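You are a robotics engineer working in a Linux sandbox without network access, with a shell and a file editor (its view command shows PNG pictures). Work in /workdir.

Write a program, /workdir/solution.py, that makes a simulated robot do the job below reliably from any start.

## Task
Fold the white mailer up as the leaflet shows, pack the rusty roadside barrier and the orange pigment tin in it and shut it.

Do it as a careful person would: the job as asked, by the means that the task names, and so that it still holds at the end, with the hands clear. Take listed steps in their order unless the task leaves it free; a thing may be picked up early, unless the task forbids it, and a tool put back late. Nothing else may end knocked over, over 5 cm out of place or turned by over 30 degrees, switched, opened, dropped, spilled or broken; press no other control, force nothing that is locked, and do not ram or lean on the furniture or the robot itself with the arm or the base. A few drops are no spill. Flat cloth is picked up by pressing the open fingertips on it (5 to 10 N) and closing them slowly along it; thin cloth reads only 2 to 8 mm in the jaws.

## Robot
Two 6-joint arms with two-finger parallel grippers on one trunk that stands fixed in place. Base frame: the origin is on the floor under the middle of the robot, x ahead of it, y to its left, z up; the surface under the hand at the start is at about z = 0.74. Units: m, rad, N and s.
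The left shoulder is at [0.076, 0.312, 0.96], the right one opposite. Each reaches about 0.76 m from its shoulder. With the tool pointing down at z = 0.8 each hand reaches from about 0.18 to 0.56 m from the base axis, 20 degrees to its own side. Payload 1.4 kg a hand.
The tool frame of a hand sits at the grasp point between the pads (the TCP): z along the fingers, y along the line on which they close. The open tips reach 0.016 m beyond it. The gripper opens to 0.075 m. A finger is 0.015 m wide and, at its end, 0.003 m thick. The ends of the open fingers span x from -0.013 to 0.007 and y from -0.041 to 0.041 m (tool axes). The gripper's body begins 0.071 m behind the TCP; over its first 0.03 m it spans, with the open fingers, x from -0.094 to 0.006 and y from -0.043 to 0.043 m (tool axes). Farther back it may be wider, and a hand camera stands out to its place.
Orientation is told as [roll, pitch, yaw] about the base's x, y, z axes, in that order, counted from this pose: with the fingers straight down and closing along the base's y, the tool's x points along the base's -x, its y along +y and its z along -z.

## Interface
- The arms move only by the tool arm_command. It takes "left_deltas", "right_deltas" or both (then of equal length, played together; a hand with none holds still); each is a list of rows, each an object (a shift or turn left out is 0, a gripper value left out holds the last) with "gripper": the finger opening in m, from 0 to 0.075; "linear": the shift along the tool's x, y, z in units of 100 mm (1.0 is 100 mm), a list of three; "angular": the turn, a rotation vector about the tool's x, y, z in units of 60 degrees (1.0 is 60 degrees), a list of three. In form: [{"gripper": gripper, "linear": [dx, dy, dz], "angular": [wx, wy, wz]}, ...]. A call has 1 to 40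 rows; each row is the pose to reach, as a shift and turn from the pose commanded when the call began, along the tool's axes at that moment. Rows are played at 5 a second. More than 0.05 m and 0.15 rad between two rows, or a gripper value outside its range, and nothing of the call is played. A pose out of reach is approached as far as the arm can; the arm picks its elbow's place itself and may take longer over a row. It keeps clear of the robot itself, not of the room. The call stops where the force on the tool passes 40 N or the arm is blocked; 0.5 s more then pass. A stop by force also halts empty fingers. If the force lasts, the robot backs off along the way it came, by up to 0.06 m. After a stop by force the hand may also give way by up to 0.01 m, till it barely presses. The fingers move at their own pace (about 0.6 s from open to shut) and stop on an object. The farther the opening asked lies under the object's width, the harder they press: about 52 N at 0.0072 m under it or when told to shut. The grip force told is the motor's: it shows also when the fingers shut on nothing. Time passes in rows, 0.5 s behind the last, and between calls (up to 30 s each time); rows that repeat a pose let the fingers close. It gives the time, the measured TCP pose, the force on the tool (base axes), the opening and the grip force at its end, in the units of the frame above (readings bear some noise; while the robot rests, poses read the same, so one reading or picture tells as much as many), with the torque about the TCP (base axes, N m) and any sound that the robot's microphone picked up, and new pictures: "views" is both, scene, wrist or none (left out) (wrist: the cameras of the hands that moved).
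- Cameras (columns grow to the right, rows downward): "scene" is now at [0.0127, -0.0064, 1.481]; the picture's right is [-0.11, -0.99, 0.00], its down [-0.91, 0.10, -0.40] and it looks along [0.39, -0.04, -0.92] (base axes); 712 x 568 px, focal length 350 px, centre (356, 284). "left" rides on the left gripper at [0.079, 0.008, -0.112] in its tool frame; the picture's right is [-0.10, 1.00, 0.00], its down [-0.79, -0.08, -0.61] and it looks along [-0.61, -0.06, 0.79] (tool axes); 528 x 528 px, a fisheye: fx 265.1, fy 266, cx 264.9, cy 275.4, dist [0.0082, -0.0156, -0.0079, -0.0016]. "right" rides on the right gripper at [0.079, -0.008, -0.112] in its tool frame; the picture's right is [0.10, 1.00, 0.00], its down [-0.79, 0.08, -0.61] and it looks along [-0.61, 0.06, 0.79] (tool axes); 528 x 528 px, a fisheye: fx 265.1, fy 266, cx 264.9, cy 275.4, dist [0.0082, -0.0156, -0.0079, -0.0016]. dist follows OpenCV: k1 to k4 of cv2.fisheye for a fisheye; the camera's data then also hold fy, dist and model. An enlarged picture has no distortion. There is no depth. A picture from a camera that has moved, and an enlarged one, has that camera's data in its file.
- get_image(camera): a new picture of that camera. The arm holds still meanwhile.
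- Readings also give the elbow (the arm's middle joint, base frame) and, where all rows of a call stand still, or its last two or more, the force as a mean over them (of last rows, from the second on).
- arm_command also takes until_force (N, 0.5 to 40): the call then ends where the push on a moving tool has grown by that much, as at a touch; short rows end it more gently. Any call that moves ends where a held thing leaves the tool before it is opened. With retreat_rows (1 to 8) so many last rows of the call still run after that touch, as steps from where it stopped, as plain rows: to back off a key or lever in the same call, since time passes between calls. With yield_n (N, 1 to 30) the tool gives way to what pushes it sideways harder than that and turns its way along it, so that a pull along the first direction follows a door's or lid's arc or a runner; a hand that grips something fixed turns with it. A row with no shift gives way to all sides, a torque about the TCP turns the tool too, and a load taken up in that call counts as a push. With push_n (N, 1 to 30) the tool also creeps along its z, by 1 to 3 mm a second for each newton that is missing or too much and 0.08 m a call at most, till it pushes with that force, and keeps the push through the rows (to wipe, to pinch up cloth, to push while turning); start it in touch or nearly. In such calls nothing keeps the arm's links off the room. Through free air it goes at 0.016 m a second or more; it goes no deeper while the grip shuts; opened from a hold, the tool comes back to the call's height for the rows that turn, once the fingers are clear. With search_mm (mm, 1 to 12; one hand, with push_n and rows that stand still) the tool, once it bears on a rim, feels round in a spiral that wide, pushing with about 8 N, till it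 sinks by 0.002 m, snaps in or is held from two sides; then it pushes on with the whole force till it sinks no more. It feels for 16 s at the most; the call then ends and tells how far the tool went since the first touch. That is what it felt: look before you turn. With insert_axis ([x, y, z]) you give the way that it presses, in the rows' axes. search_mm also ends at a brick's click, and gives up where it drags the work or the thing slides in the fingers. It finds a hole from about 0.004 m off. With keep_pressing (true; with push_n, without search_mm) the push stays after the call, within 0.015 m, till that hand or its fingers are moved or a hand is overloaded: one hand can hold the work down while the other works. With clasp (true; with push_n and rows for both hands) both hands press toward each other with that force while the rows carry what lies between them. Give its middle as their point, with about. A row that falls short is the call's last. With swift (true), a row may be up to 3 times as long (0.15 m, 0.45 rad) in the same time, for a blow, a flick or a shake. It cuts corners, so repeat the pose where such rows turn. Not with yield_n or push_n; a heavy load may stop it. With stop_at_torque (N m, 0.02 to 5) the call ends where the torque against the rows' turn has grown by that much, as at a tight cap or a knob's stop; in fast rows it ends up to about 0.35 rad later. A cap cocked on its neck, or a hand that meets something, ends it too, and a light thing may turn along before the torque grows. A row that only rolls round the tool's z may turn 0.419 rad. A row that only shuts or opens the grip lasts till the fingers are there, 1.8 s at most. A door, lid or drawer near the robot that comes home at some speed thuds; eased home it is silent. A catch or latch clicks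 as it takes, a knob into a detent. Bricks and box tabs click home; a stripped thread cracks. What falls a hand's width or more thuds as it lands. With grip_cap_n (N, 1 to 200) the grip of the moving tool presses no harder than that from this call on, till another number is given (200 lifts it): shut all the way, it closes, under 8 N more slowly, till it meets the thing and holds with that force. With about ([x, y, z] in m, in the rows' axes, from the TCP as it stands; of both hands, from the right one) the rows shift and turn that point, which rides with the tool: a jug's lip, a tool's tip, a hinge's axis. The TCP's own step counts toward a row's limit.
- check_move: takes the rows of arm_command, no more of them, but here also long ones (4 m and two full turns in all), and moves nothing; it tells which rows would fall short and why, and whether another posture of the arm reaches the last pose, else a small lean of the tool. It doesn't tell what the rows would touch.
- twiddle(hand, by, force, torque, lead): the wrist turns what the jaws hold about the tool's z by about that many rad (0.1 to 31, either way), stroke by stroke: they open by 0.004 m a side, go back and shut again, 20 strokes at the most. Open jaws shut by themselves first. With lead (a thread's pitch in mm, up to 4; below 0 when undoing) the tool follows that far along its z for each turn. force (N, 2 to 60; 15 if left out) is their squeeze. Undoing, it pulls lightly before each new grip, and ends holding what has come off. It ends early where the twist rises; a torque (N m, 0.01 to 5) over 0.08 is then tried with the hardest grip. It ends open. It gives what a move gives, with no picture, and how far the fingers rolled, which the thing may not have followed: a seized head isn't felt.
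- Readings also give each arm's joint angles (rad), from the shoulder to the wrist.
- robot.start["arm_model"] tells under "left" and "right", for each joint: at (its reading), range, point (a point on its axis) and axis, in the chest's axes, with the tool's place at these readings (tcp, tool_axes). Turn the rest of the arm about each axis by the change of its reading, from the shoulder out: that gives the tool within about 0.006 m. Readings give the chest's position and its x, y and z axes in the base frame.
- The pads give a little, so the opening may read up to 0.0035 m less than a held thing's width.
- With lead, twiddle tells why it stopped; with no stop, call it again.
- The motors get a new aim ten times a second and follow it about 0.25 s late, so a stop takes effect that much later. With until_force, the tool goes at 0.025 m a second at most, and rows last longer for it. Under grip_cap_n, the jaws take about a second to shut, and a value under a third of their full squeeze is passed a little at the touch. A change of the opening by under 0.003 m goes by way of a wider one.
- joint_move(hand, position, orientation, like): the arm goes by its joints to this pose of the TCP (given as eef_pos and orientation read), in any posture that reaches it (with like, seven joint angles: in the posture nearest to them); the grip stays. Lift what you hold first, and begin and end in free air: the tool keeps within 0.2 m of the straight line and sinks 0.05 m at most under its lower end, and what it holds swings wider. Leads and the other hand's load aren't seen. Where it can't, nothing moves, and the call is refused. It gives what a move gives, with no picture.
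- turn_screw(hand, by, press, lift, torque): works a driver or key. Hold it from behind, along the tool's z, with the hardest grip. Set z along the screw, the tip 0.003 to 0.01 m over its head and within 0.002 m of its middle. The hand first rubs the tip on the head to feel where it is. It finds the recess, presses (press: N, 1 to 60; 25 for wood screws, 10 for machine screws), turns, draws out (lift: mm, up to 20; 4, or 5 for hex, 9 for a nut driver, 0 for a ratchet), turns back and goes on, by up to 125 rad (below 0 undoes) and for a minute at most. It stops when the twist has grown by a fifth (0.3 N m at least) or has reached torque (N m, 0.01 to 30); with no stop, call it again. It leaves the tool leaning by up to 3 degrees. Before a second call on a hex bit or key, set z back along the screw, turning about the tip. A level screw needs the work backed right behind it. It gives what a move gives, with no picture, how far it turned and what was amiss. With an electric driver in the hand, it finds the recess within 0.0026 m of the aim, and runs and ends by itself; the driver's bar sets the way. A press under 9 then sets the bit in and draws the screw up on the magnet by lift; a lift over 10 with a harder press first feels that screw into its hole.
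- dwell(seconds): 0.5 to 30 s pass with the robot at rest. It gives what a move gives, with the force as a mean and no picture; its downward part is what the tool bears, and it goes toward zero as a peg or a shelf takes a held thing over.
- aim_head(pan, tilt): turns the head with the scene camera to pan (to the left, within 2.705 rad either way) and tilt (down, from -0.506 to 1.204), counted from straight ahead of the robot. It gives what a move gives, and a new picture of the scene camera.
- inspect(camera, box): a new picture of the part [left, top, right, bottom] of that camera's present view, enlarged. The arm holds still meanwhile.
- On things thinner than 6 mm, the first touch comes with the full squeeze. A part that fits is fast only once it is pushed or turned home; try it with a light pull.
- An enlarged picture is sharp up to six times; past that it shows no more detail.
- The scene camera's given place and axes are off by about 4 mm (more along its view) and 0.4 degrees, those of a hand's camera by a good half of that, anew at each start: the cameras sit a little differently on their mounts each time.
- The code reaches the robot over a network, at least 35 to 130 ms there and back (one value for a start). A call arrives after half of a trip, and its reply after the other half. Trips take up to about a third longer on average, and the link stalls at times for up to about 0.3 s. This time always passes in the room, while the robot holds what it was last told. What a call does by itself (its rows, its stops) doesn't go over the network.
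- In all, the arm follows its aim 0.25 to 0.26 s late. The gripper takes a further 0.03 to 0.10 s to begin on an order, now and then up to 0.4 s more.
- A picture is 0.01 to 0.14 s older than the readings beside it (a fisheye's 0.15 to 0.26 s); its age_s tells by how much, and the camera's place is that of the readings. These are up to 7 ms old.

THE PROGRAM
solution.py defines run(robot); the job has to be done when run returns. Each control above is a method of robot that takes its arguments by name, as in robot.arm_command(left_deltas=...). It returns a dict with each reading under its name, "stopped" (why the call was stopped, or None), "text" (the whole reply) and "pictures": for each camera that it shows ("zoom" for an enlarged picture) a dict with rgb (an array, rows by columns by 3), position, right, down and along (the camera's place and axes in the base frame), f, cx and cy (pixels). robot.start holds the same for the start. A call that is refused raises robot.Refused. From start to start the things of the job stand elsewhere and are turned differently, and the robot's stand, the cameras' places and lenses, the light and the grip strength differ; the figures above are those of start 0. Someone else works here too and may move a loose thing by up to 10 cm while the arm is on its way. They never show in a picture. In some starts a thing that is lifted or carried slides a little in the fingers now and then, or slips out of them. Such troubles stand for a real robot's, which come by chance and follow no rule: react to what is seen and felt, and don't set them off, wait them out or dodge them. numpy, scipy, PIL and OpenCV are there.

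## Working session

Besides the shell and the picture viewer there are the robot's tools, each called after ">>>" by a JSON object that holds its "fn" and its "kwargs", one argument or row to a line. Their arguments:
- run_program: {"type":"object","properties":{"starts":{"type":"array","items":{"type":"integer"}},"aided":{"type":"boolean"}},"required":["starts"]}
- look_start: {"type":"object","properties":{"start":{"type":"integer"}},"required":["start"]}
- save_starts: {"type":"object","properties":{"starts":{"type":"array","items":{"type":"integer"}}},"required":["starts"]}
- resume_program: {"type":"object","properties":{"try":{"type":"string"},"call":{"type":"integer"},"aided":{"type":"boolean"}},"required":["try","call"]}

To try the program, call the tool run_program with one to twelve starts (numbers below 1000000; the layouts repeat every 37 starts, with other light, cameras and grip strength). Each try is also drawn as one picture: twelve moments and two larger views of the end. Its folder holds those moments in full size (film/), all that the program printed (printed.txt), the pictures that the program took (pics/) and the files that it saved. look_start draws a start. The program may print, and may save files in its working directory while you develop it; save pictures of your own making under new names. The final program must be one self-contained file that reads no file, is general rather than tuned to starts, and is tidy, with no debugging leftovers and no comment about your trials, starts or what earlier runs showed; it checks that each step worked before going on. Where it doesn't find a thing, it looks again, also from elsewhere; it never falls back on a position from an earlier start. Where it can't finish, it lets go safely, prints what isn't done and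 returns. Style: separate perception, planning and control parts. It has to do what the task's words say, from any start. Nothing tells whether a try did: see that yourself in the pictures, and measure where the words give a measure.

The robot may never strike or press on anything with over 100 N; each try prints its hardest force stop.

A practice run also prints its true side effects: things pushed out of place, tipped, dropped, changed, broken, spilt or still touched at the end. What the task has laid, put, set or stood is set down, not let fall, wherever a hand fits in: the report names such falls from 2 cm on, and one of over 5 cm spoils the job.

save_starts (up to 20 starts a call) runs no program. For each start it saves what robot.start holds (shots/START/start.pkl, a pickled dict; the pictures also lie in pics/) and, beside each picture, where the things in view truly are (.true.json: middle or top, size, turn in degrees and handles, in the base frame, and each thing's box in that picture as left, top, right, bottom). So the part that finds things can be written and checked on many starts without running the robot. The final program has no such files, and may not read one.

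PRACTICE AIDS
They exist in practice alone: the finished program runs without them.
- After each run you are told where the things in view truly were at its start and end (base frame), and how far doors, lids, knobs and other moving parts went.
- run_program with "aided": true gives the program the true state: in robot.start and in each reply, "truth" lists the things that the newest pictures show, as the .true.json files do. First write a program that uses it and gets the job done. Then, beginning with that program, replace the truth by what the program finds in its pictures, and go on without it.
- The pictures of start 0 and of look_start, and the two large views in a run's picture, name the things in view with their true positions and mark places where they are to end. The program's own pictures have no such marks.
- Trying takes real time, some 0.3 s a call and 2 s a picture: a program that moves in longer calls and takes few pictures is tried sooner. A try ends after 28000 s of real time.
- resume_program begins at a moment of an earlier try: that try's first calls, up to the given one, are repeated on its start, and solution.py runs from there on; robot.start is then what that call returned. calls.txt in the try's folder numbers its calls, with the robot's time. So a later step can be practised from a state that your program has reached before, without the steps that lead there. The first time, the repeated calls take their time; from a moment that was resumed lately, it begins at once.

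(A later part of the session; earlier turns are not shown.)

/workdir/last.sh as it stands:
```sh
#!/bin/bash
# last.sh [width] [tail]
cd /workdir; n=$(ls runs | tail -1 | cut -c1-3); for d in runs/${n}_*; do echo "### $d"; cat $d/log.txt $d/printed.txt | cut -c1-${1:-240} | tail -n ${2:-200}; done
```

```bash
cd /workdir && cat resume.txt && wc -l dev/*.py solution.py
```

```text
/workdir/runs/047_start2/cp_rroll.pkl
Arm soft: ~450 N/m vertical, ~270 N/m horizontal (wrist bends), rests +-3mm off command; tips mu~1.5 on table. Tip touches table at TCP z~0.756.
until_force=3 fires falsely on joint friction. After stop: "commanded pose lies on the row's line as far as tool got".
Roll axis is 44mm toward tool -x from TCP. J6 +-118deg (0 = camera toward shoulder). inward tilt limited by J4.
Finger (tool mm): straight edge x=+7; tip x -5..7 at z=+16; 45deg slope to x=-55 at z=-40, curving to x=-95 at z=-55; base z=-68. thickness 3 at tip, 8 at 28mm, 17 at 55, 26 at 75 (outer side). body y+-45, z -71..-100; motor cyl r30 at x=-44; camera cube 25mm at (85,0,-125) on stalk. True tip was ~10mm off reading.
   130 dev/core.py
   138 dev/ctrl.py
   109 dev/dbg.py
    12 dev/e10.py
    15 dev/e11.py
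    20 dev/e12.py
    11 dev/e13.py
    32 dev/e14.py
    19 dev/e15.py
    20 dev/e16.py
    14 dev/e17.py
    14 dev/e18.py
    18 dev/e19.py
    18 dev/e20.py
     3 dev/e21.py
    30 dev/e22.py
     7 dev/ed.py
   141 dev/eyes.py
    24 dev/fake.py
   128 dev/job.py
    30 dev/lib.py
   153 dev/model.py
    12 dev/mont.py
   115 dev/moves.py
   251 dev/plan.py
   119 dev/skills.py
   173 dev/strokes.py
   118 dev/survey.py
    18 dev/t10.py
    28 dev/t11.py
     8 dev/t12.py
    15 dev/t13.py
    13 dev/t14.py
    22 dev/t15.py
    22 dev/t16.py
    10 dev/t17.py
    27 dev/t18.py
     9 dev/t19.py
    28 dev/t20.py
    30 dev/t21.py
    42 dev/t22.py
    22 dev/t23.py
    14 dev/t24.py
    12 dev/t25.py
     7 dev/t26.py
    14 dev/t27.py
     8 dev/t9.py
    15 dev/top.py
     8 dev/undef.py
    20 dev/util.py
   220 dev/vision.py
    19 dev/why.py
   157 dev/work.py
  1955 solution.py
  4617 total
```

>>> {"fn": "resume_program", "kwargs": {
  "try": "047_start2",
  "call": 371,
  "aided": true
}}

```text
start 2: the program ran to its end; ended at 990 s after 67 calls; force stops 6, the hardest at 42 N; side effects: none; picture: runs/048_start2/film.png
truly, at the start (base frame, m): white mailer middle [0.426, 0.18, 0.741], turned -42.0 degrees; rusty roadside barrier middle [0.4, -0.359, 0.752], turned 166.0 degrees; white mailer inside top [0.429, 0.183, 0.743], turned -42.0 degrees; orange pigment tin middle [0.401, -0.219, 0.749], turned 87.0 degrees; white mailer right front ear middle [0.454, 0.03, 0.741], turned to -0.0 degrees (shut 90.0, open 0.0); white mailer left inner wall middle [0.277, 0.317, 0.741], turned to 0.0 degrees (shut 90.0, open 0.0); white mailer left wall top middle [0.303, 0.293, 0.741], turned to 0.0 degrees (shut 90.0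, open 0.0); white mailer left back ear middle [0.398, 0.331, 0.741], turned to 0.0 degrees (shut 90.0, open 0.0); white mailer left outer wall middle [0.329, 0.269, 0.741], turned to 0.0 degrees (shut 90.0, open 0.0); mailer leaflet middle [0.687, -0.216, 0.873], turned -95.0 degrees; white mailer front wall middle [0.363, 0.111, 0.741], turned to 0.0 degrees (shut 90.0, open 0.0); white mailer left lid wing middle [0.47, 0.394, 0.741], turned to 0.0 degrees (shut 90.0, open 0.0); white mailer right inner wall middle [0.576, 0.044, 0.741], turned to 0.0 degrees (shut 90.0, open 0.0); white mailer right wall top middle [0.549, 0.068, 0.741], turned to 0.0 degrees (shut 90.0, open 0.0); white mailer right outer wall middle [0.523, 0.092, 0.741], turned to 0.0 degrees (shut 90.0, open 0.0); white mailer left front ear middle [0.273, 0.194, 0.741], turned to -0.0 degrees (shut 90.0, open 0.0)
truly, at the end (base frame, m): white mailer middle [0.448, 0.088, 0.741], turned -86.0 degrees; rusty roadside barrier middle [0.4, -0.359, 0.752], turned 166.0 degrees; white mailer inside top [0.452, 0.088, 0.743], turned -86.0 degrees; orange pigment tin middle [0.401, -0.219, 0.749], turned 87.0 degrees; green rag middle [0.377, -0.574, 0.761], its own corners [[0.382, -0.514, 0.742], [0.295, -0.549, 0.742], [0.452, -0.553, 0.764], [0.479, -0.562, 0.741]], 24% lying open
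truly, parts that move: white mailer right front ear turns from 90 (shut) to 0 (open) degrees: -0 at the start, -0 to 90.4 on the way, 89.5 at the end; white mailer left inner wall turns from 90 (shut) to 0 (open) degrees: 0 at the start, 0 to 137.2 on the way, 91.9 at the end; white mailer left wall top turns from 90 (shut) to 0 (open) degrees: 0 at the start, 0 to 88.9 on the way, 87.5 at the end; white mailer left back ear turns from 90 (shut) to 0 (open) degrees: 0 at the start, 0 to 91.1 on the way, 89.5 at the end; white mailer left outer wall turns from 90 (shut) to 0 (open) degrees: 0 at the start, 0 to 90.5 on the way, 89.5 at the end; white mailer front wall turns from 90 (shut) to 0 (open) degrees: 0 at the start, 0 to 84.3 on the way, 84.3 at the end; white mailer left lid wing turns from 90 (shut) to 0 (open) degrees: 0 at the start, 0 to 0.5 on the way, 0.4 at the end; white mailer right inner wall turns from 90 (shut) to 0 (open) degrees: 0 at the start, 0 to 133.3 on the way, 101.2 at the end
```

```bash
cd /workdir && ./last.sh 180 100; cat dev/e21.py
```

```text
### runs/048_start2
>> llift
  plan(3) the right wall R 1.9 along=-7 out=41 pitch=58 flip=1
  [377] look 377/475 front=84 back=83 Lfe=78 Lbe=86 Ltop=-4 Linner=48 Rfe=90 Rbe=88 Rwall=89 Rtop=90 Rinner=90 @411,74,-82 | true: Lbe=76 Rtop=81 Rinner=98 410,77,-81
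  [378] pinned R tip[94, -5, 43] err[-2, 1, 0] w=8.6 F[-3, -1, 8] | front=84 back=84 Lfe=80 Lbe=76 Linner=44 Rfe=90 Rbe=90 Rwall=90 Rtop=81 Rinner=99 @408,79,-81
  plan(1) the left inner L 0.2 along=-14 out=30 pitch=14 flip=-1
  [381] look 480/599 front=84 back=83 Lfe=78 Lbe=84 Ltop=-4 Linner=48 Rfe=90 Rbe=88 Rwall=89 Rtop=90 Rinner=90 @410,75,-81 | true: Ltop=1 Linner=44 Rtop=81 Rinner=99 408,79,-80
  [383] gripped L tip[-191, -16, 26] err[-2, -2, 1] w=2.2 F[-2, 1, -1] | Linner=50 @408,79,-81
  [384] led L tip[-168, -15, 60] err[-2, -1, -2] w=1.9 F[-4, -3, -1] | Lwall=20 Ltop=5 Linner=61 @408,78,-81
  [385] led L tip[-126, -16, 90] err[-3, -3, -1] w=1.9 F[-1, 1, -1] | Lfe=83 Lbe=83 Lwall=55 Linner=55 @408,78,-80
  [386] led L tip[-93, -16, 99] err[-3, -3, 1] w=1.9 F[-8, -6, 2] | Lfe=88 Lbe=88 Lwall=79 Ltop=3 Linner=44 @408,78,-80
  [387] led L tip[-154, -16, 80] err[-1, -2, -1] w=1.9 F[2, 2, -1] | Lfe=80 Lbe=79 Lwall=41 @408,78,-80
  [390] look 383/513 front=84 back=83 Lfe=79 Lbe=76 Lwall=36 Linner=49 Rfe=90 Rbe=88 Rwall=89 Rtop=90 Rinner=90 @408,75,-81 | true: Ltop=1 Linner=45 Rtop=81 Rinner=99 408,78,-80
== llift call 390 t=890 real=201
>> lroll
  plan(1) the left roll L 0.0 along=-12 pitch=28 tilt=56
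  [393] look 410/526 front=84 back=83 Lfe=79 Lbe=76 Lwall=35 Linner=49 Rfe=90 Rbe=88 Rwall=89 Rtop=90 Rinner=90 @410,75,-81 | true: Ltop=1 Linner=45 Rtop=81 Rinner=99 408,78,-80
  [395] rolled L tip[-143, -9, 71] err[2, 0, 1] w=20.0 F[-2, 2, -3] | Lfe=83 Lbe=83 Lwall=57 Linner=46 @408,78,-80
  [396] rolled L tip[-136, -9, 74] err[2, -1, 1] w=34.0 F[-1, 0, -1] | Lwall=62 @408,78,-80
  [397] rolled L tip[-118, -9, 80] err[1, 0, 1] w=48.1 F[-2, 0, 1] | Lfe=86 Lbe=86 Lwall=71 Linner=54 @408,77,-80
  [398] rolled L tip[-96, -7, 76] err[1, 1, 2] w=59.9 F[-2, -1, 0] | Lfe=88 Lbe=88 Lwall=82 Ltop=5 Linner=63 @408,77,-80
  [399] rolled L tip[-79, -7, 66] err[4, 2, 3] w=51.0 F[-3, -3, 2] | Lfe=90 Lbe=90 Lwall=90 Ltop=8 Linner=78 @408,77,-80
  [400] rolled L tip[-79, -7, 60] err[4, 1, 1] w=42.1 F[-2, -2, 1] | Ltop=10 Linner=99 @408,77,-80
  [401] rolled L tip[-81, -7, 51] err[4, 1, -2] w=34.3 F[-4, -3, 1] | Linner=122 @408,77,-80
   !! call 405 stopped: stopped in row 5 (left hand): the held thing left the tool; the commanded pose is now the measured one
  [408] seated L tip[-90, 13, 20] err[4, -3, 9] w=11.9 F[-3, -8, 25] | Ltop=69 Linner=108 @412,75,-82
   !! call 409 stopped: stopped in row 10 (left hand): the force on the tool passed its limit at 41 N (the readings are from after the stop); the commanded pose is now the measured
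   !! call 410 stopped: stopped in row 21 (left hand): the force on the tool passed its limit at 42 N (the readings are from after the stop); the commanded pose is now the measured
   !! call 411 stopped: stopped in row 21 (left hand): the force on the tool passed its limit at 40 N (the readings are from after the stop); the commanded pose is now the measured
  [413] squeezed L tip[-87, 19, 23] err[1, 0, 0] w=12.7 F[-1, -1, 5] | Ltop=67 @416,72,-83
   !! call 414 stopped: stopped in row 21 (left hand): the force on the tool passed its limit at 42 N (the readings are from after the stop); the commanded pose is now the measured
   !! call 416 stopped: stopped in row 1 (left hand): the force on the tool passed its limit at 40 N (the readings are from after the stop); the commanded pose is now the measured 
  [417] squeezed L tip[-83, 22, 23] err[3, 1, 1] w=13.0 F[-2, 0, 4] |  @418,70,-84
  [420] squeezed L tip[-86, 20, 17] err[8, 4, 7] w=14.6 F[-2, -3, 35] | Ltop=70 Linner=105 @418,69,-84
   !! call 421 stopped: stopped in row 1 (left hand): the force on the tool passed its limit at 42 N (the readings are from after the stop); the commanded pose is now the measured 
   ~~ call 422 heard: click, click
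  [424] squeezed L tip[-86, 22, 16] err[9, 5, 6] w=13.0 F[1, -1, 29] | Ltop=87 Linner=94 Rtop=80 Rinner=101 @419,68,-84
  [427] squeezed L tip[-86, 22, 15] err[8, 5, 5] w=13.2 F[1, -1, 30] | Ltop=88 Linner=91 @419,68,-84
  [432] look 181/254 front=83 back=85 Lfe=90 Lbe=90 Lwall=90 Ltop=90 Linner=90 Rfe=90 Rbe=88 Rwall=89 Rtop=90 Rinner=90 @423,69,-84 | true: Rtop=80 Rinner=101 417,73,-83 z2 tilt1
== lroll call 433 t=978 real=428
>> end
  [438] look 156/245 front=75 back=78 flap=7 Lfe=91 Lbe=90 Lwall=89 Ltop=89 Linner=89 Rfe=90 Rbe=88 Rwall=87 Rtop=90 Rinner=90 @429,83,-87 | true:  448,88,-86
== end call 438 t=990 real=445
EACH=True; RECOVER=False
def run(robot):
    stages(robot,Job,[('rroll',0),('llift',lambda J:J.lift_side('left')),('lroll',lambda J:J.roll_in('left')),('end',lambda J:(J.park('left'),J.park('right'),J.look()))])
```

View /workdir/runs/048_start2/film.png

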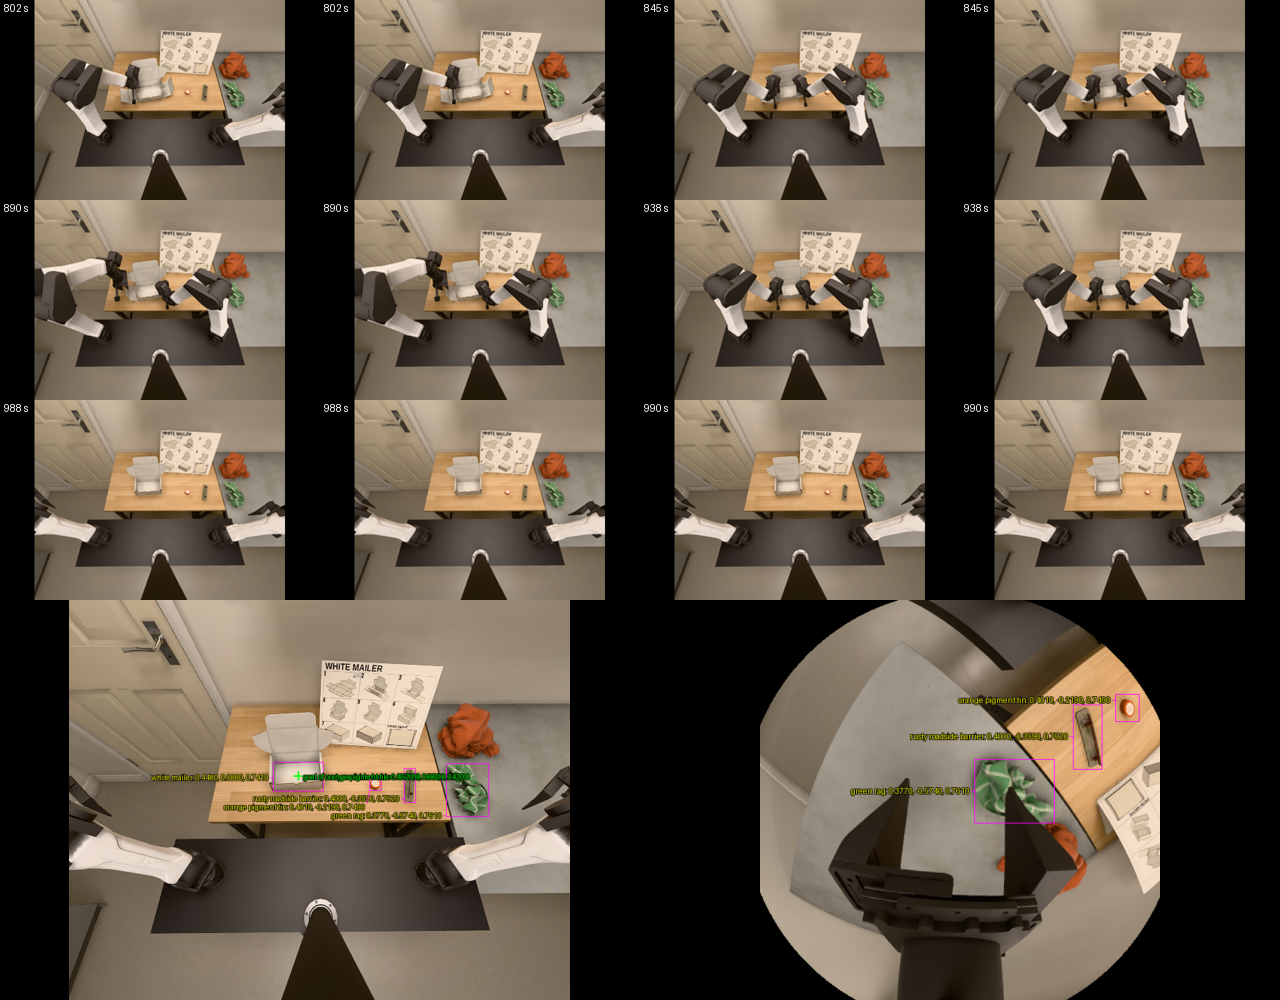

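```bash
cd /workdir && cat dev/model.py dev/plan.py
```

```text
CARD = 0.003


def arc(centre, radius, start, end, count=6):
    a = np.radians(np.linspace(start, end, count))
    return list(zip(centre[0] + radius * np.cos(a), centre[1] + radius * np.sin(a)))


def mirrored(half):
    """The whole of a line that is given on its +X side."""
    return half + [(-x, y) for x, y in half[::-1]]


class Panel:
    """A stiff piece of the blank: its crease and its cut edges, in millimetres on the flat blank."""

    def __init__(self, name, parent, pivot, outward, cuts, outline=None):
        self.name, self.parent = name, parent
        self.pivot = np.r_[pivot, 0.0] / 1000
        self.outward = np.r_[outward, 0.0]
        self.axis = np.cross(self.outward, UP)
        self.along = np.abs(self.axis) * (-1 if outward[0] and pivot[1] > 0 else 1)
        self.outline = np.array(outline or cuts[0], float) / 1000
        self.cuts = [np.array(c, float) / 1000 for c in cuts]
        self.corner = self.outline.min(0)
        size = np.ceil((self.outline.max(0) - self.corner) * 2000).astype(int) + 1
        self.mask = np.zeros(size[::-1], np.uint8)
        cv2.fillPoly(self.mask, [np.round((self.outline - self.corner) * 2000).astype(np.int32)], 1)

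    def holds(self, xy):
        i = np.round((xy - self.corner) * 2000).astype(int)
        inside = ((i >= 0) & (i < self.mask.shape[::-1])).all(-1)
        inside[inside] = self.mask[i[inside][:, 1], i[inside][:, 0]] > 0
        return inside


def blank_panels():
    """X runs along the front wall, Y toward the lid, from the middle of the floor."""
    front_edge = mirrored([(94.8, -126.9)] + arc((0, -126.9), 10.8, 0, 75, 4))
    panels = [
        Panel("floor", None, (0, 0), (1, 0), [], mirrored([(98.3, -61.5), (98.3, 61.5)])),
        Panel("front", "floor", (0, -61.5), (0, -1), [front_edge], front_edge + [(-94.8, -61.5), (94.8, -61.5)]),
        Panel("back", "floor", (0, 61.5), (0, 1), [], mirrored([(94.8, 61.5), (94.8, 126.5)])),
        Panel("lid", "back", (0, 126.5), (0, 1), [], mirrored([(87.5, 126.5), (87.5, 246.5)])),
        Panel("flap", "lid", (0, 246.5), (0, 1), [mirrored([(83.1, 248.5)] + arc((61.1, 285), 22, 0, 90))]),
    ]
    for side, s in (("left", -1), ("right", 1)):
        def line(points, t=1):
            return [(s * x, t * y) for x, y in points]

        def both(points):
            return line(points) + line(points[::-1], -1)
        for end, t in (("front", -1), ("back", 1)):
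            ear = line([(97, 65), (149.5, 65), (153.5, 69), (153.5, 109), (128.5, 122.8), (97, 124.8)], t)
            panels.append(Panel(f"{side} {end} ear", end, (s * 94.8, t * 94.5), (s, 0), [ear],
                                line([(94.8, 65)], t) + ear + line([(94.8, 125)], t)))
        inner = both([(170.1, 59), (234.7, 56.3)])
        rim = line([(171, 59), (234.7, 56.3), (234.7, 45)])
        wing = line([(89, 129.5), (104, 134.4), (120, 146.3), (133, 162), (144, 181), (144, 221.2), (89, 241)])
        panels += [
            Panel(side + " wall", "floor", (s * 98.3, 0), (s, 0),
                  [line([(99, 63.3), (163.3, 63.3)], t) for t in (1, -1)], both([(98.3, 63.3), (163.3, 63.3)])),
            Panel(side + " top", side + " wall", (s * 163.3, 0), (s, 0), [], both([(163.3, 59), (170.1, 59)])),
            Panel(side + " inner", side + " top", (s * 170.1, 0), (s, 0),
                  [rim, both([(234.7, 19)]), [(x, -y) for x, y in rim]], inner),
            Panel(side + " wing", "lid", (s * 87.5, 185), (s, 0), [wing],
                  line([(87.5, 129)]) + wing + line([(87.5, 242)])),
        ]
    return panels


PANELS = blank_panels()
INDEX = {p.name: i for i, p in enumerate(PANELS)}


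def ancestry():
    table = np.zeros((len(PANELS), len(PANELS)), bool)
    for i, p in enumerate(PANELS[1:], 1):
        table[i] = table[INDEX[p.parent]]
        table[i, i] = True
    return table


CARRIED_BY = ancestry()


class Mailer:
    """Where the floor lies and how far each crease is folded; frames take the flat blank to each panel's place."""

    def __init__(self, origin, R, angles=None):
        self.origin, self.R = np.array(origin, float), np.array(R, float)
        self.angles = np.zeros(len(PANELS)) if angles is None else np.array(angles, float)
        self.yaw = np.degrees(np.arctan2(self.R[1, 0], self.R[0, 0]))
        self.frames = [(self.R, self.origin + self.R[:, 2] * CARD / 2)]
        for p, angle in zip(PANELS[1:], self.angles[1:]):
            R, t = self.frames[INDEX[p.parent]]
            fold = rot(p.axis, angle)
            self.frames.append((R @ fold, t + R @ (p.pivot - fold @ p.pivot)))

    def __getitem__(self, name):
        return float(np.degrees(self.angles[INDEX[name]]))

    def folded(self, changes):
        angles = self.angles.copy()
        for name, degrees in changes.items():
            angles[INDEX[name]] = np.radians(degrees)
        return Mailer(self.origin, self.R, angles)

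    def laid(self, x, y, yaw):
        return Mailer([x, y, TABLE], rot(UP, np.radians(yaw)), self.angles)

    def toward(self, other, share):
        turn = cv2.Rodrigues(rotvec(other.R @ self.R.T) * share)[0]
        return Mailer(self.origin + share * (other.origin - self.origin), turn @ self.R,
                      self.angles + share * (other.angles - self.angles))

    def at(self, x, y, z=0.0):
        """The point so many millimetres from the floor's middle, in the mailer's axes."""
        return self.origin + self.way(x, y, z) * MM

    def way(self, x, y, z=0.0):
        return vector(x, y, z) @ self.R.T

    def axes(self, name):
        """A panel's directions: along its crease (with X, or Y, or down once it stands), away from it, and inside."""
        panel, R = PANELS[INDEX[name]], self.frames[INDEX[name]][0]
        return R @ panel.along, R @ panel.outward, R[:, 2]

    def on(self, name, along, out, inside=0.0):
        """The point so many millimetres from the middle of a panel's crease, in the panel's directions."""
        R, t = self.frames[INDEX[name]]
        return t + R @ PANELS[INDEX[name]].pivot + vector(along, out, inside) @ np.array(self.axes(name)) * MM


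def sprung_back(folded):
    """The angle at which a crease comes to rest after it was folded so far."""
    return max(0.0, 0.6 * (folded - 16))


def crease_moment(name, rest, angle):
    """What it takes (N m) to hold a crease that rested at one angle at another."""
    panel = PANELS[INDEX[name]]
    length = np.ptp(panel.outline @ panel.axis[:2])
    rest = max(rest, 0.0)
    return (1.3 if "wall" in name else 0.7) * length * np.clip((angle - rest) / (rest / 1.5 + 16), 0, 1)


def rim_of(mailer):
    """Points round all the panels."""
    rims = [np.linspace(p.outline, np.roll(p.outline, 1, 0), 4 if len(p.outline) < 8 else 1, endpoint=False)
            for p in PANELS]
    return np.vstack([rim.reshape(-1, 2) @ R[:, :2].T + t for rim, (R, t) in zip(rims, mailer.frames)])


def hand_balls():
    """Balls that fill the hand, in tool axes: x, y, z, radius, and the finger (-1 or 1) that each rides on."""
    balls = []
    for depth, count in ((1.5, 2), (8, 3), (16, 3), (25, 4), (36, 4), (48, 4), (62, 5), (76, 5)):
        radius = 1.5 + depth / 8
        far = np.interp(depth, (0, 56, 71), (-5, -55, -95))
        balls += [(x, s * radius, 16 - depth, radius, s) for s in (-1, 1)
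                  for x in np.linspace(7 - radius, far + 1.4 * radius, count)]
    balls += [(x, y, -86, 17, 0) for x in (-81, -57, -33, -9) for y in (-31, 0, 31)]
    balls += [(-44, 0, z, 33, 0) for z in (-115, -140)]
    balls += [(x, 0, -95 - 0.4 * x, 10, 0) for x in (15, 32, 49, 66)] + [(85, 0, -125, 21, 0)]
    return np.array(balls) * [MM, MM, MM, MM, 1]


HAND = hand_balls()
LINKS = np.array([(4, 0, 0, 36), (4, -30, 0, 38), (4, -9, 63, 40), (3, 0, 0, 48), (3, -55, 15, 45), (3, -115, 38, 48),
                  (3, -197, 34, 58), (2, 0, 0, 56), (2, -90, 0, 44)]) * [1, MM, MM, MM]
RADII = np.r_[HAND[:, 3], LINKS[:, 3]]
FINGERS = np.r_[HAND[:, 4] != 0, np.zeros(len(LINKS), bool)]
TIPS = FINGERS * np.where(np.r_[HAND[:, 2], LINKS[:, 3]] > 0.005, 1.0, 0.004)
PALM = np.r_[(HAND[:, 2] > -0.11) & (HAND[:, 4] == 0), np.zeros(len(LINKS))] * 0.016
SLACK = np.where(FINGERS, 0.006, 0.016)


def arm_balls(kin, q, opening):
    p, R, points, axes = kin.forward(q)
    local = HAND[:, :3] + HAND[:, 4:] * [0, opening * MM / 2, 0]
    end = LINKS[:, 0].astype(int)
    along = unit(points[..., end, :] - points[..., end - 1, :])
    links = points[..., end, :] + along * LINKS[:, 1:2] + np.cross(along, axes[..., 1:2, :]) * LINKS[:, 2:3]
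    return np.concatenate([p[..., None, :] + local @ np.swapaxes(R, -1, -2), links], -2)


def panel_fields():
    """For each panel the distance to its outline on a millimetre grid round its middle."""
    grid = np.stack(np.meshgrid(np.arange(-160, 161), np.arange(-160, 161), indexing="ij"), -1) * MM
    middles = np.array([np.r_[(p.outline.min(0) + p.outline.max(0)) / 2, 0] for p in PANELS])
    fields = [cv2.distanceTransform((~p.holds(grid + m[:2])).astype(np.uint8), cv2.DIST_L2, 5) * MM
              for p, m in zip(PANELS, middles)]
    return middles, np.array(fields)


MIDDLES, FIELDS = panel_fields()


def card_gaps(mailer, points):
    """The distance of each point from each panel."""
    R, t = (np.array(v) for v in zip(*mailer.frames))
    local = (points @ R - (np.einsum("pi,pij->pj", t, R) + MIDDLES)[:, None]).astype(np.float32)
    i = np.clip(local[..., :2] * 1000 + 160.5, 0, 320).astype(np.int32)
    aside = FIELDS[np.arange(len(PANELS))[:, None], i[..., 0], i[..., 1]]
    return np.hypot(aside, np.maximum(np.abs(local[..., 2]) - CARD / 2, 0))


class Block:
    """A box, turned by the yaw and leaning along its length."""

    def __init__(self, centre, size, yaw=0.0, lean=0.0):
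        self.centre, self.half, self.yaw = np.array(centre, float), np.array(size, float) / 2, yaw
        self.R = rot(UP, yaw) @ rot((0, 1, 0), lean)

    def gaps(self, points):
        beyond = np.abs((points - self.centre) @ self.R) - self.half
        return np.linalg.norm(np.maximum(beyond, 0), axis=-1) + np.minimum(beyond.max(-1), 0)


TRUNK = [Block((0.045, 0, 0.66), (0.23, 0.82, 0.46)), Block((0, 0, 1.2), (0.14, 0.14, 0.7)),
         Block((0.06, 0.3, 0.93), (0.13, 0.13, 0.16)), Block((0.06, -0.3, 0.93), (0.13, 0.13, 0.16))]


class Step:
    """A point of the tool (tip: mm, tool axes) at a place, the mailer's state, and the push and the moment given there."""

    def __init__(self, place, R, tip, opening, mailer, touch=(), push=(0, 0, 0), speed=0.05, moment=(0, 0, 0)):
        self.R, self.tip, self.opening, self.mailer = R, np.asarray(tip, float) * MM, opening, mailer
        self.p = place - turned(R, self.tip)
        self.touch, self.push, self.speed = touch, np.asarray(push, float), speed
        self.moment = np.asarray(moment, float)


class Room:
    """What the hands must keep clear of."""

    def __init__(self):
        self.blocks = {}
        self.near, self.far, self.right, self.left = 0.0, 1.0, -1.0, 1.0

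    def on_table(self, points):
        """How far within the table's edges these points lie."""
        x, y = points[..., 0], points[..., 1]
        return np.minimum(np.minimum(x - self.near, self.far - x), np.minimum(y - self.right, self.left - y))

    def mailer_gaps(self, mailer, poses):
        """How far the mailer, laid at each (x, y, yaw), keeps from other things and from falling off the table."""
        rim = (rim_of(mailer) - mailer.origin) @ mailer.R
        points = np.vstack([rim, [0, 0.02, 0]])
        x, y, yaw = np.moveaxis(poses[..., None, :], -1, 0)
        c, s = cosd(yaw), sind(yaw)
        points = vector(x + c * points[:, 0] - s * points[:, 1], y + s * points[:, 0] + c * points[:, 1],
                        TABLE + points[:, 2])
        gap = self.on_table(points[..., -1, :]) - 0.045
        for block in self.blocks.values():
            gap = np.minimum(gap, block.gaps(points).min(-1))
        return gap

    def gaps(self, balls, mailer, touch=(), others=None):
        """How far each ball keeps from everything, in units of its slack."""
        gap = balls[..., 2] - TABLE + np.where(FINGERS & ("table" in touch), 1.0, 0.0)
        if "footing" in touch:
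            gap = np.minimum(gap, np.where(TIPS > 0.5, self.on_table(balls) - 0.003, 1.0))
        for name, block in self.blocks.items():
            gap = np.minimum(gap, block.gaps(balls) + np.where(FINGERS & (name in touch), 1.0, 0.0))
        for block in TRUNK:
            gap[..., :-3] = np.minimum(gap[..., :-3], block.gaps(balls[..., :-3, :]))
        if mailer is not None:
            card = card_gaps(mailer, balls.reshape(-1, 3)).reshape((-1,) + balls.shape[:-1])
            card[[INDEX[name] for name in touch if name in INDEX]] += FINGERS
            card[[INDEX[name[:-5]] for name in touch if name.endswith(" face")]] += TIPS
            card[[INDEX[name[:-1]] for name in touch if name.endswith("!")]] += PALM
            gap = np.minimum(gap, card.min(0))
        if others is not None:
            centres, radii, flat = (v.astype(np.float32) for v in (*others, balls.reshape(-1, 3)))
            apart = np.sum(flat ** 2, 1)[:, None] + np.sum(centres ** 2, 1) - 2 * flat @ centres.T
            gap = np.minimum(gap, (np.sqrt(np.maximum(apart, 0)) - radii - 0.008).min(1).reshape(gap.shape))
        return (gap - RADII) / SLACK


def steps_of(stroke):
    return [step for part in stroke.values() for step in part]


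class Planner:
    def __init__(self, room):
        self.room = room
        self.kin = {hand: Kinematics(hand) for hand in HANDS}
        self.random = np.random.default_rng(0)

    def swept(self, hand, steps):
        """The balls of an arm all along its steps, as an obstacle for the other arm."""
        kin = self.kin[hand]
        keep = ~FINGERS | (np.arange(len(RADII)) % 3 == 0)
        balls = [arm_balls(kin, kin.inverse(s.p, s.R)[0], s.opening)[keep] for s in steps]
        balls, radii = np.concatenate(balls), np.tile(RADII[keep], len(steps))
        distinct = np.unique(np.round(np.c_[balls, radii] / 0.014), axis=0, return_index=True)[1]
        return balls[distinct], radii[distinct]

    def judge(self, hand, steps, cost, others, shortlist):
        """Adds what the joint limits and the gaps cost; only the most hopeful few are checked for gaps."""
        kin, count = self.kin[hand], len(cost)
        p = np.stack([np.broadcast_to(s.p, (count, 3)) for s in steps])
        R = np.stack([np.broadcast_to(s.R, (count, 3, 3)) for s in steps])
        q, margin = kin.inverse(p, R)
        leap = np.abs(np.diff(q, axis=0)).max((0, 2)) > 1.5 if len(steps) > 1 else False
        margin = np.where(leap, -1.0, margin.min(0))
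        cost = cost + 10 * np.maximum(1 - margin / 0.2, 0) ** 2 + 100 * (margin < 0.01)
        order = np.argsort(cost)[:shortlist]
        gap = np.min([self.room.gaps(arm_balls(kin, q[i, order], s.opening), s.mailer, s.touch,
                                     None if i and np.array_equal(q[i], q[i - 1]) else others)
                      for i, s in enumerate(steps)], 0)
        crowding = np.maximum(1 - gap, 0) ** 2
        return order, cost[order] + 10 * crowding.max(1) + 10 * crowding.mean(1) + 100 * (gap.min(1) < 0)

    def choose(self, hand, build, ranges, others=None, rounds=5):
        """The best values for build(**values); a range is (low, high) or (low, high, liked, how far off costs 1).

        Gives the cost and the values. From a cost of 100 on, the stroke can't be done.
        """
        low, high, liked, leeway = np.array([(*r, 0, np.inf)[:4] for r in ranges.values()], float).T
        values = self.random.uniform(low, high, (600, len(low)))
        for i in range(rounds):
            cost = np.sum(((values - liked) / leeway) ** 2, 1)
            steps = steps_of(build(**dict(zip(ranges, values.T))))
            order, cost = self.judge(hand, steps, cost, others, 40 if i else 150)
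            best = values[order[np.argsort(cost)[:5]]]
            mutants = best[self.random.integers(0, 5, 35)] + self.random.normal(size=(35, len(low))) * (
                high - low) * 0.15 * 0.6 ** i
            values = np.vstack([best, np.clip(mutants, low, high)])
        return cost.min(), dict(zip(ranges, best[0]))

    def route(self, hand, start, goal, opening, mailer, others):
        """Joint angles to pass through on a free way from start to goal, or None."""
        kin = self.kin[hand]

        def gaps(q):
            return self.room.gaps(arm_balls(kin, q, opening), mailer, (), others).min(-1)

        def free(way):
            for a, b in zip(way[:-1], way[1:]):
                q = np.linspace(a, b, int(np.abs(b - a).max() / 0.035) + 2)
                need = np.minimum(0.8, np.minimum(*(g - 0.2 + np.abs(q - end).max(1) * 10 for g, end in ends)))
                if (gaps(q) < need).any():
                    return False
            return True
        ends = [(gaps(q), q) for q in (start, goal)]
        if free([start, goal]):
            return [goal]
        for count, scatter in ((1, 0.2), (2, 0.2), (1, 0.5), (2, 0.4), (2, 0.7)):
            share = self.random.uniform(0, 1, (300, 1, 1)) if count == 1 else np.array([[[0.05], [0.95]]])
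            vias = start + share * (goal - start) + self.random.normal(size=(300, count, 6)) * scatter
            vias = np.clip(vias, kin.LOW + 0.1, kin.HIGH - 0.1)
            vias = vias[(gaps(vias) > 1.5).all(1) & (vias[..., 2] > 0.6).all(1)]
            ways = [np.vstack([start, via, goal]) for via in vias]
            ways.sort(key=lambda way: np.linalg.norm(np.diff(way, axis=0) * [2, 2, 2, 1, 1, 0.5], axis=1).sum())
            for way in ways[:50]:
                if free(way):
                    return list(way[1:])
        return None

    def slide_way(self, mailer, goal):
        """Poses (x, y, yaw) by which the mailer gets to the goal clear of all else, or None."""
        start = np.r_[mailer.origin[:2], mailer.yaw]
        turn = (goal[2] - start[2] + 180) % 360 - 180
        ends = vector(*goal[:2], start[2] + turn - np.sign(turn) * 360 * (np.arange(400) % 4 == 3))
        shares = np.linspace(0, 1, 25)[1:, None, None]
        bulges = self.random.normal(size=(2, 400, 3)) * [0.07, 0.12, 20] * np.linspace(0, 1, 400)[:, None]
        ways = start + shares * (ends - start) + np.sin(np.pi * shares) * (bulges[0] + (2 * shares - 1) * bulges[1])
        gap = self.room.mailer_gaps(mailer, ways)
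        cost = np.linalg.norm(np.diff(ways, axis=0) * [1, 1, 0.003], axis=2).sum(0)
        cost += 0.3 * np.mean(np.maximum(1 - gap / 0.03, 0) ** 2, 0)
        cost += np.mean(np.maximum(np.abs(ways[..., 0] - 0.38) - 0.06, 0), 0) * 5
        cost += 100 * (gap.min(0) < min(0.004, self.room.mailer_gaps(mailer, start) - 0.002))
        return ways[:, cost.argmin()] if cost.min() < 100 else None

    def places(self, mailer, liked, count=16):
        """Poses (x, y, yaw) at which the mailer lies clear of all else, from the nearest to the liked one on."""
        astray = self.random.normal(size=(800, 3)) * np.linspace(0, 2.5, 800)[:, None]
        astray = astray[np.argsort(np.linalg.norm(astray, axis=1))]
        poses = liked + astray * [0.025, 0.05, 14]
        chosen = []
        for i in np.flatnonzero(self.room.mailer_gaps(mailer, poses) > 0.015):
            if all(np.linalg.norm(astray[i] - astray[k]) > 0.9 for k in chosen):
                chosen.append(i)
        return poses[chosen[:count]]

    def lookouts(self, hand, mailer, count):
        """Postures, as unlike as may be, from which the hand's camera sees the mailer well."""
        kin, n = self.kin[hand], 6000
        p = mailer.origin + self.random.uniform((-0.2, -0.25, 0.09), (0.1, 0.25, 0.17), (n, 3))
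        R = leaning(mailer, *self.random.uniform((-45, -45, -180), (45, 45, 180), (n, 3)).T)
        q, margin = kin.inverse(p, R)
        camera, sight = p + R @ [0.08, 0, -0.11], R @ [-0.45, 0, 0.89]
        aside = np.linalg.norm(camera + sight * (TABLE - camera[:, 2:]) / sight[:, 2:] - mailer.at(0, 40), axis=1)
        q = q[np.argsort(aside + (margin < 0.15) + (sight[:, 2] > -0.5))[:min(300, np.sum(margin > 0.15) // 4)]]
        q = q[self.room.gaps(arm_balls(kin, q, OPEN), mailer).min(1) > 2.5]
        chosen = [q[0]]
        while len(chosen) < count:
            apart = np.linalg.norm((q[:, None] - chosen) * [2, 2, 2, 1.5, 1.5, 0.7], axis=2)
            chosen.append(q[apart.min(1).argmax()])
        return chosen[:1] + sorted(chosen[1:], key=lambda posture: posture[5])
```

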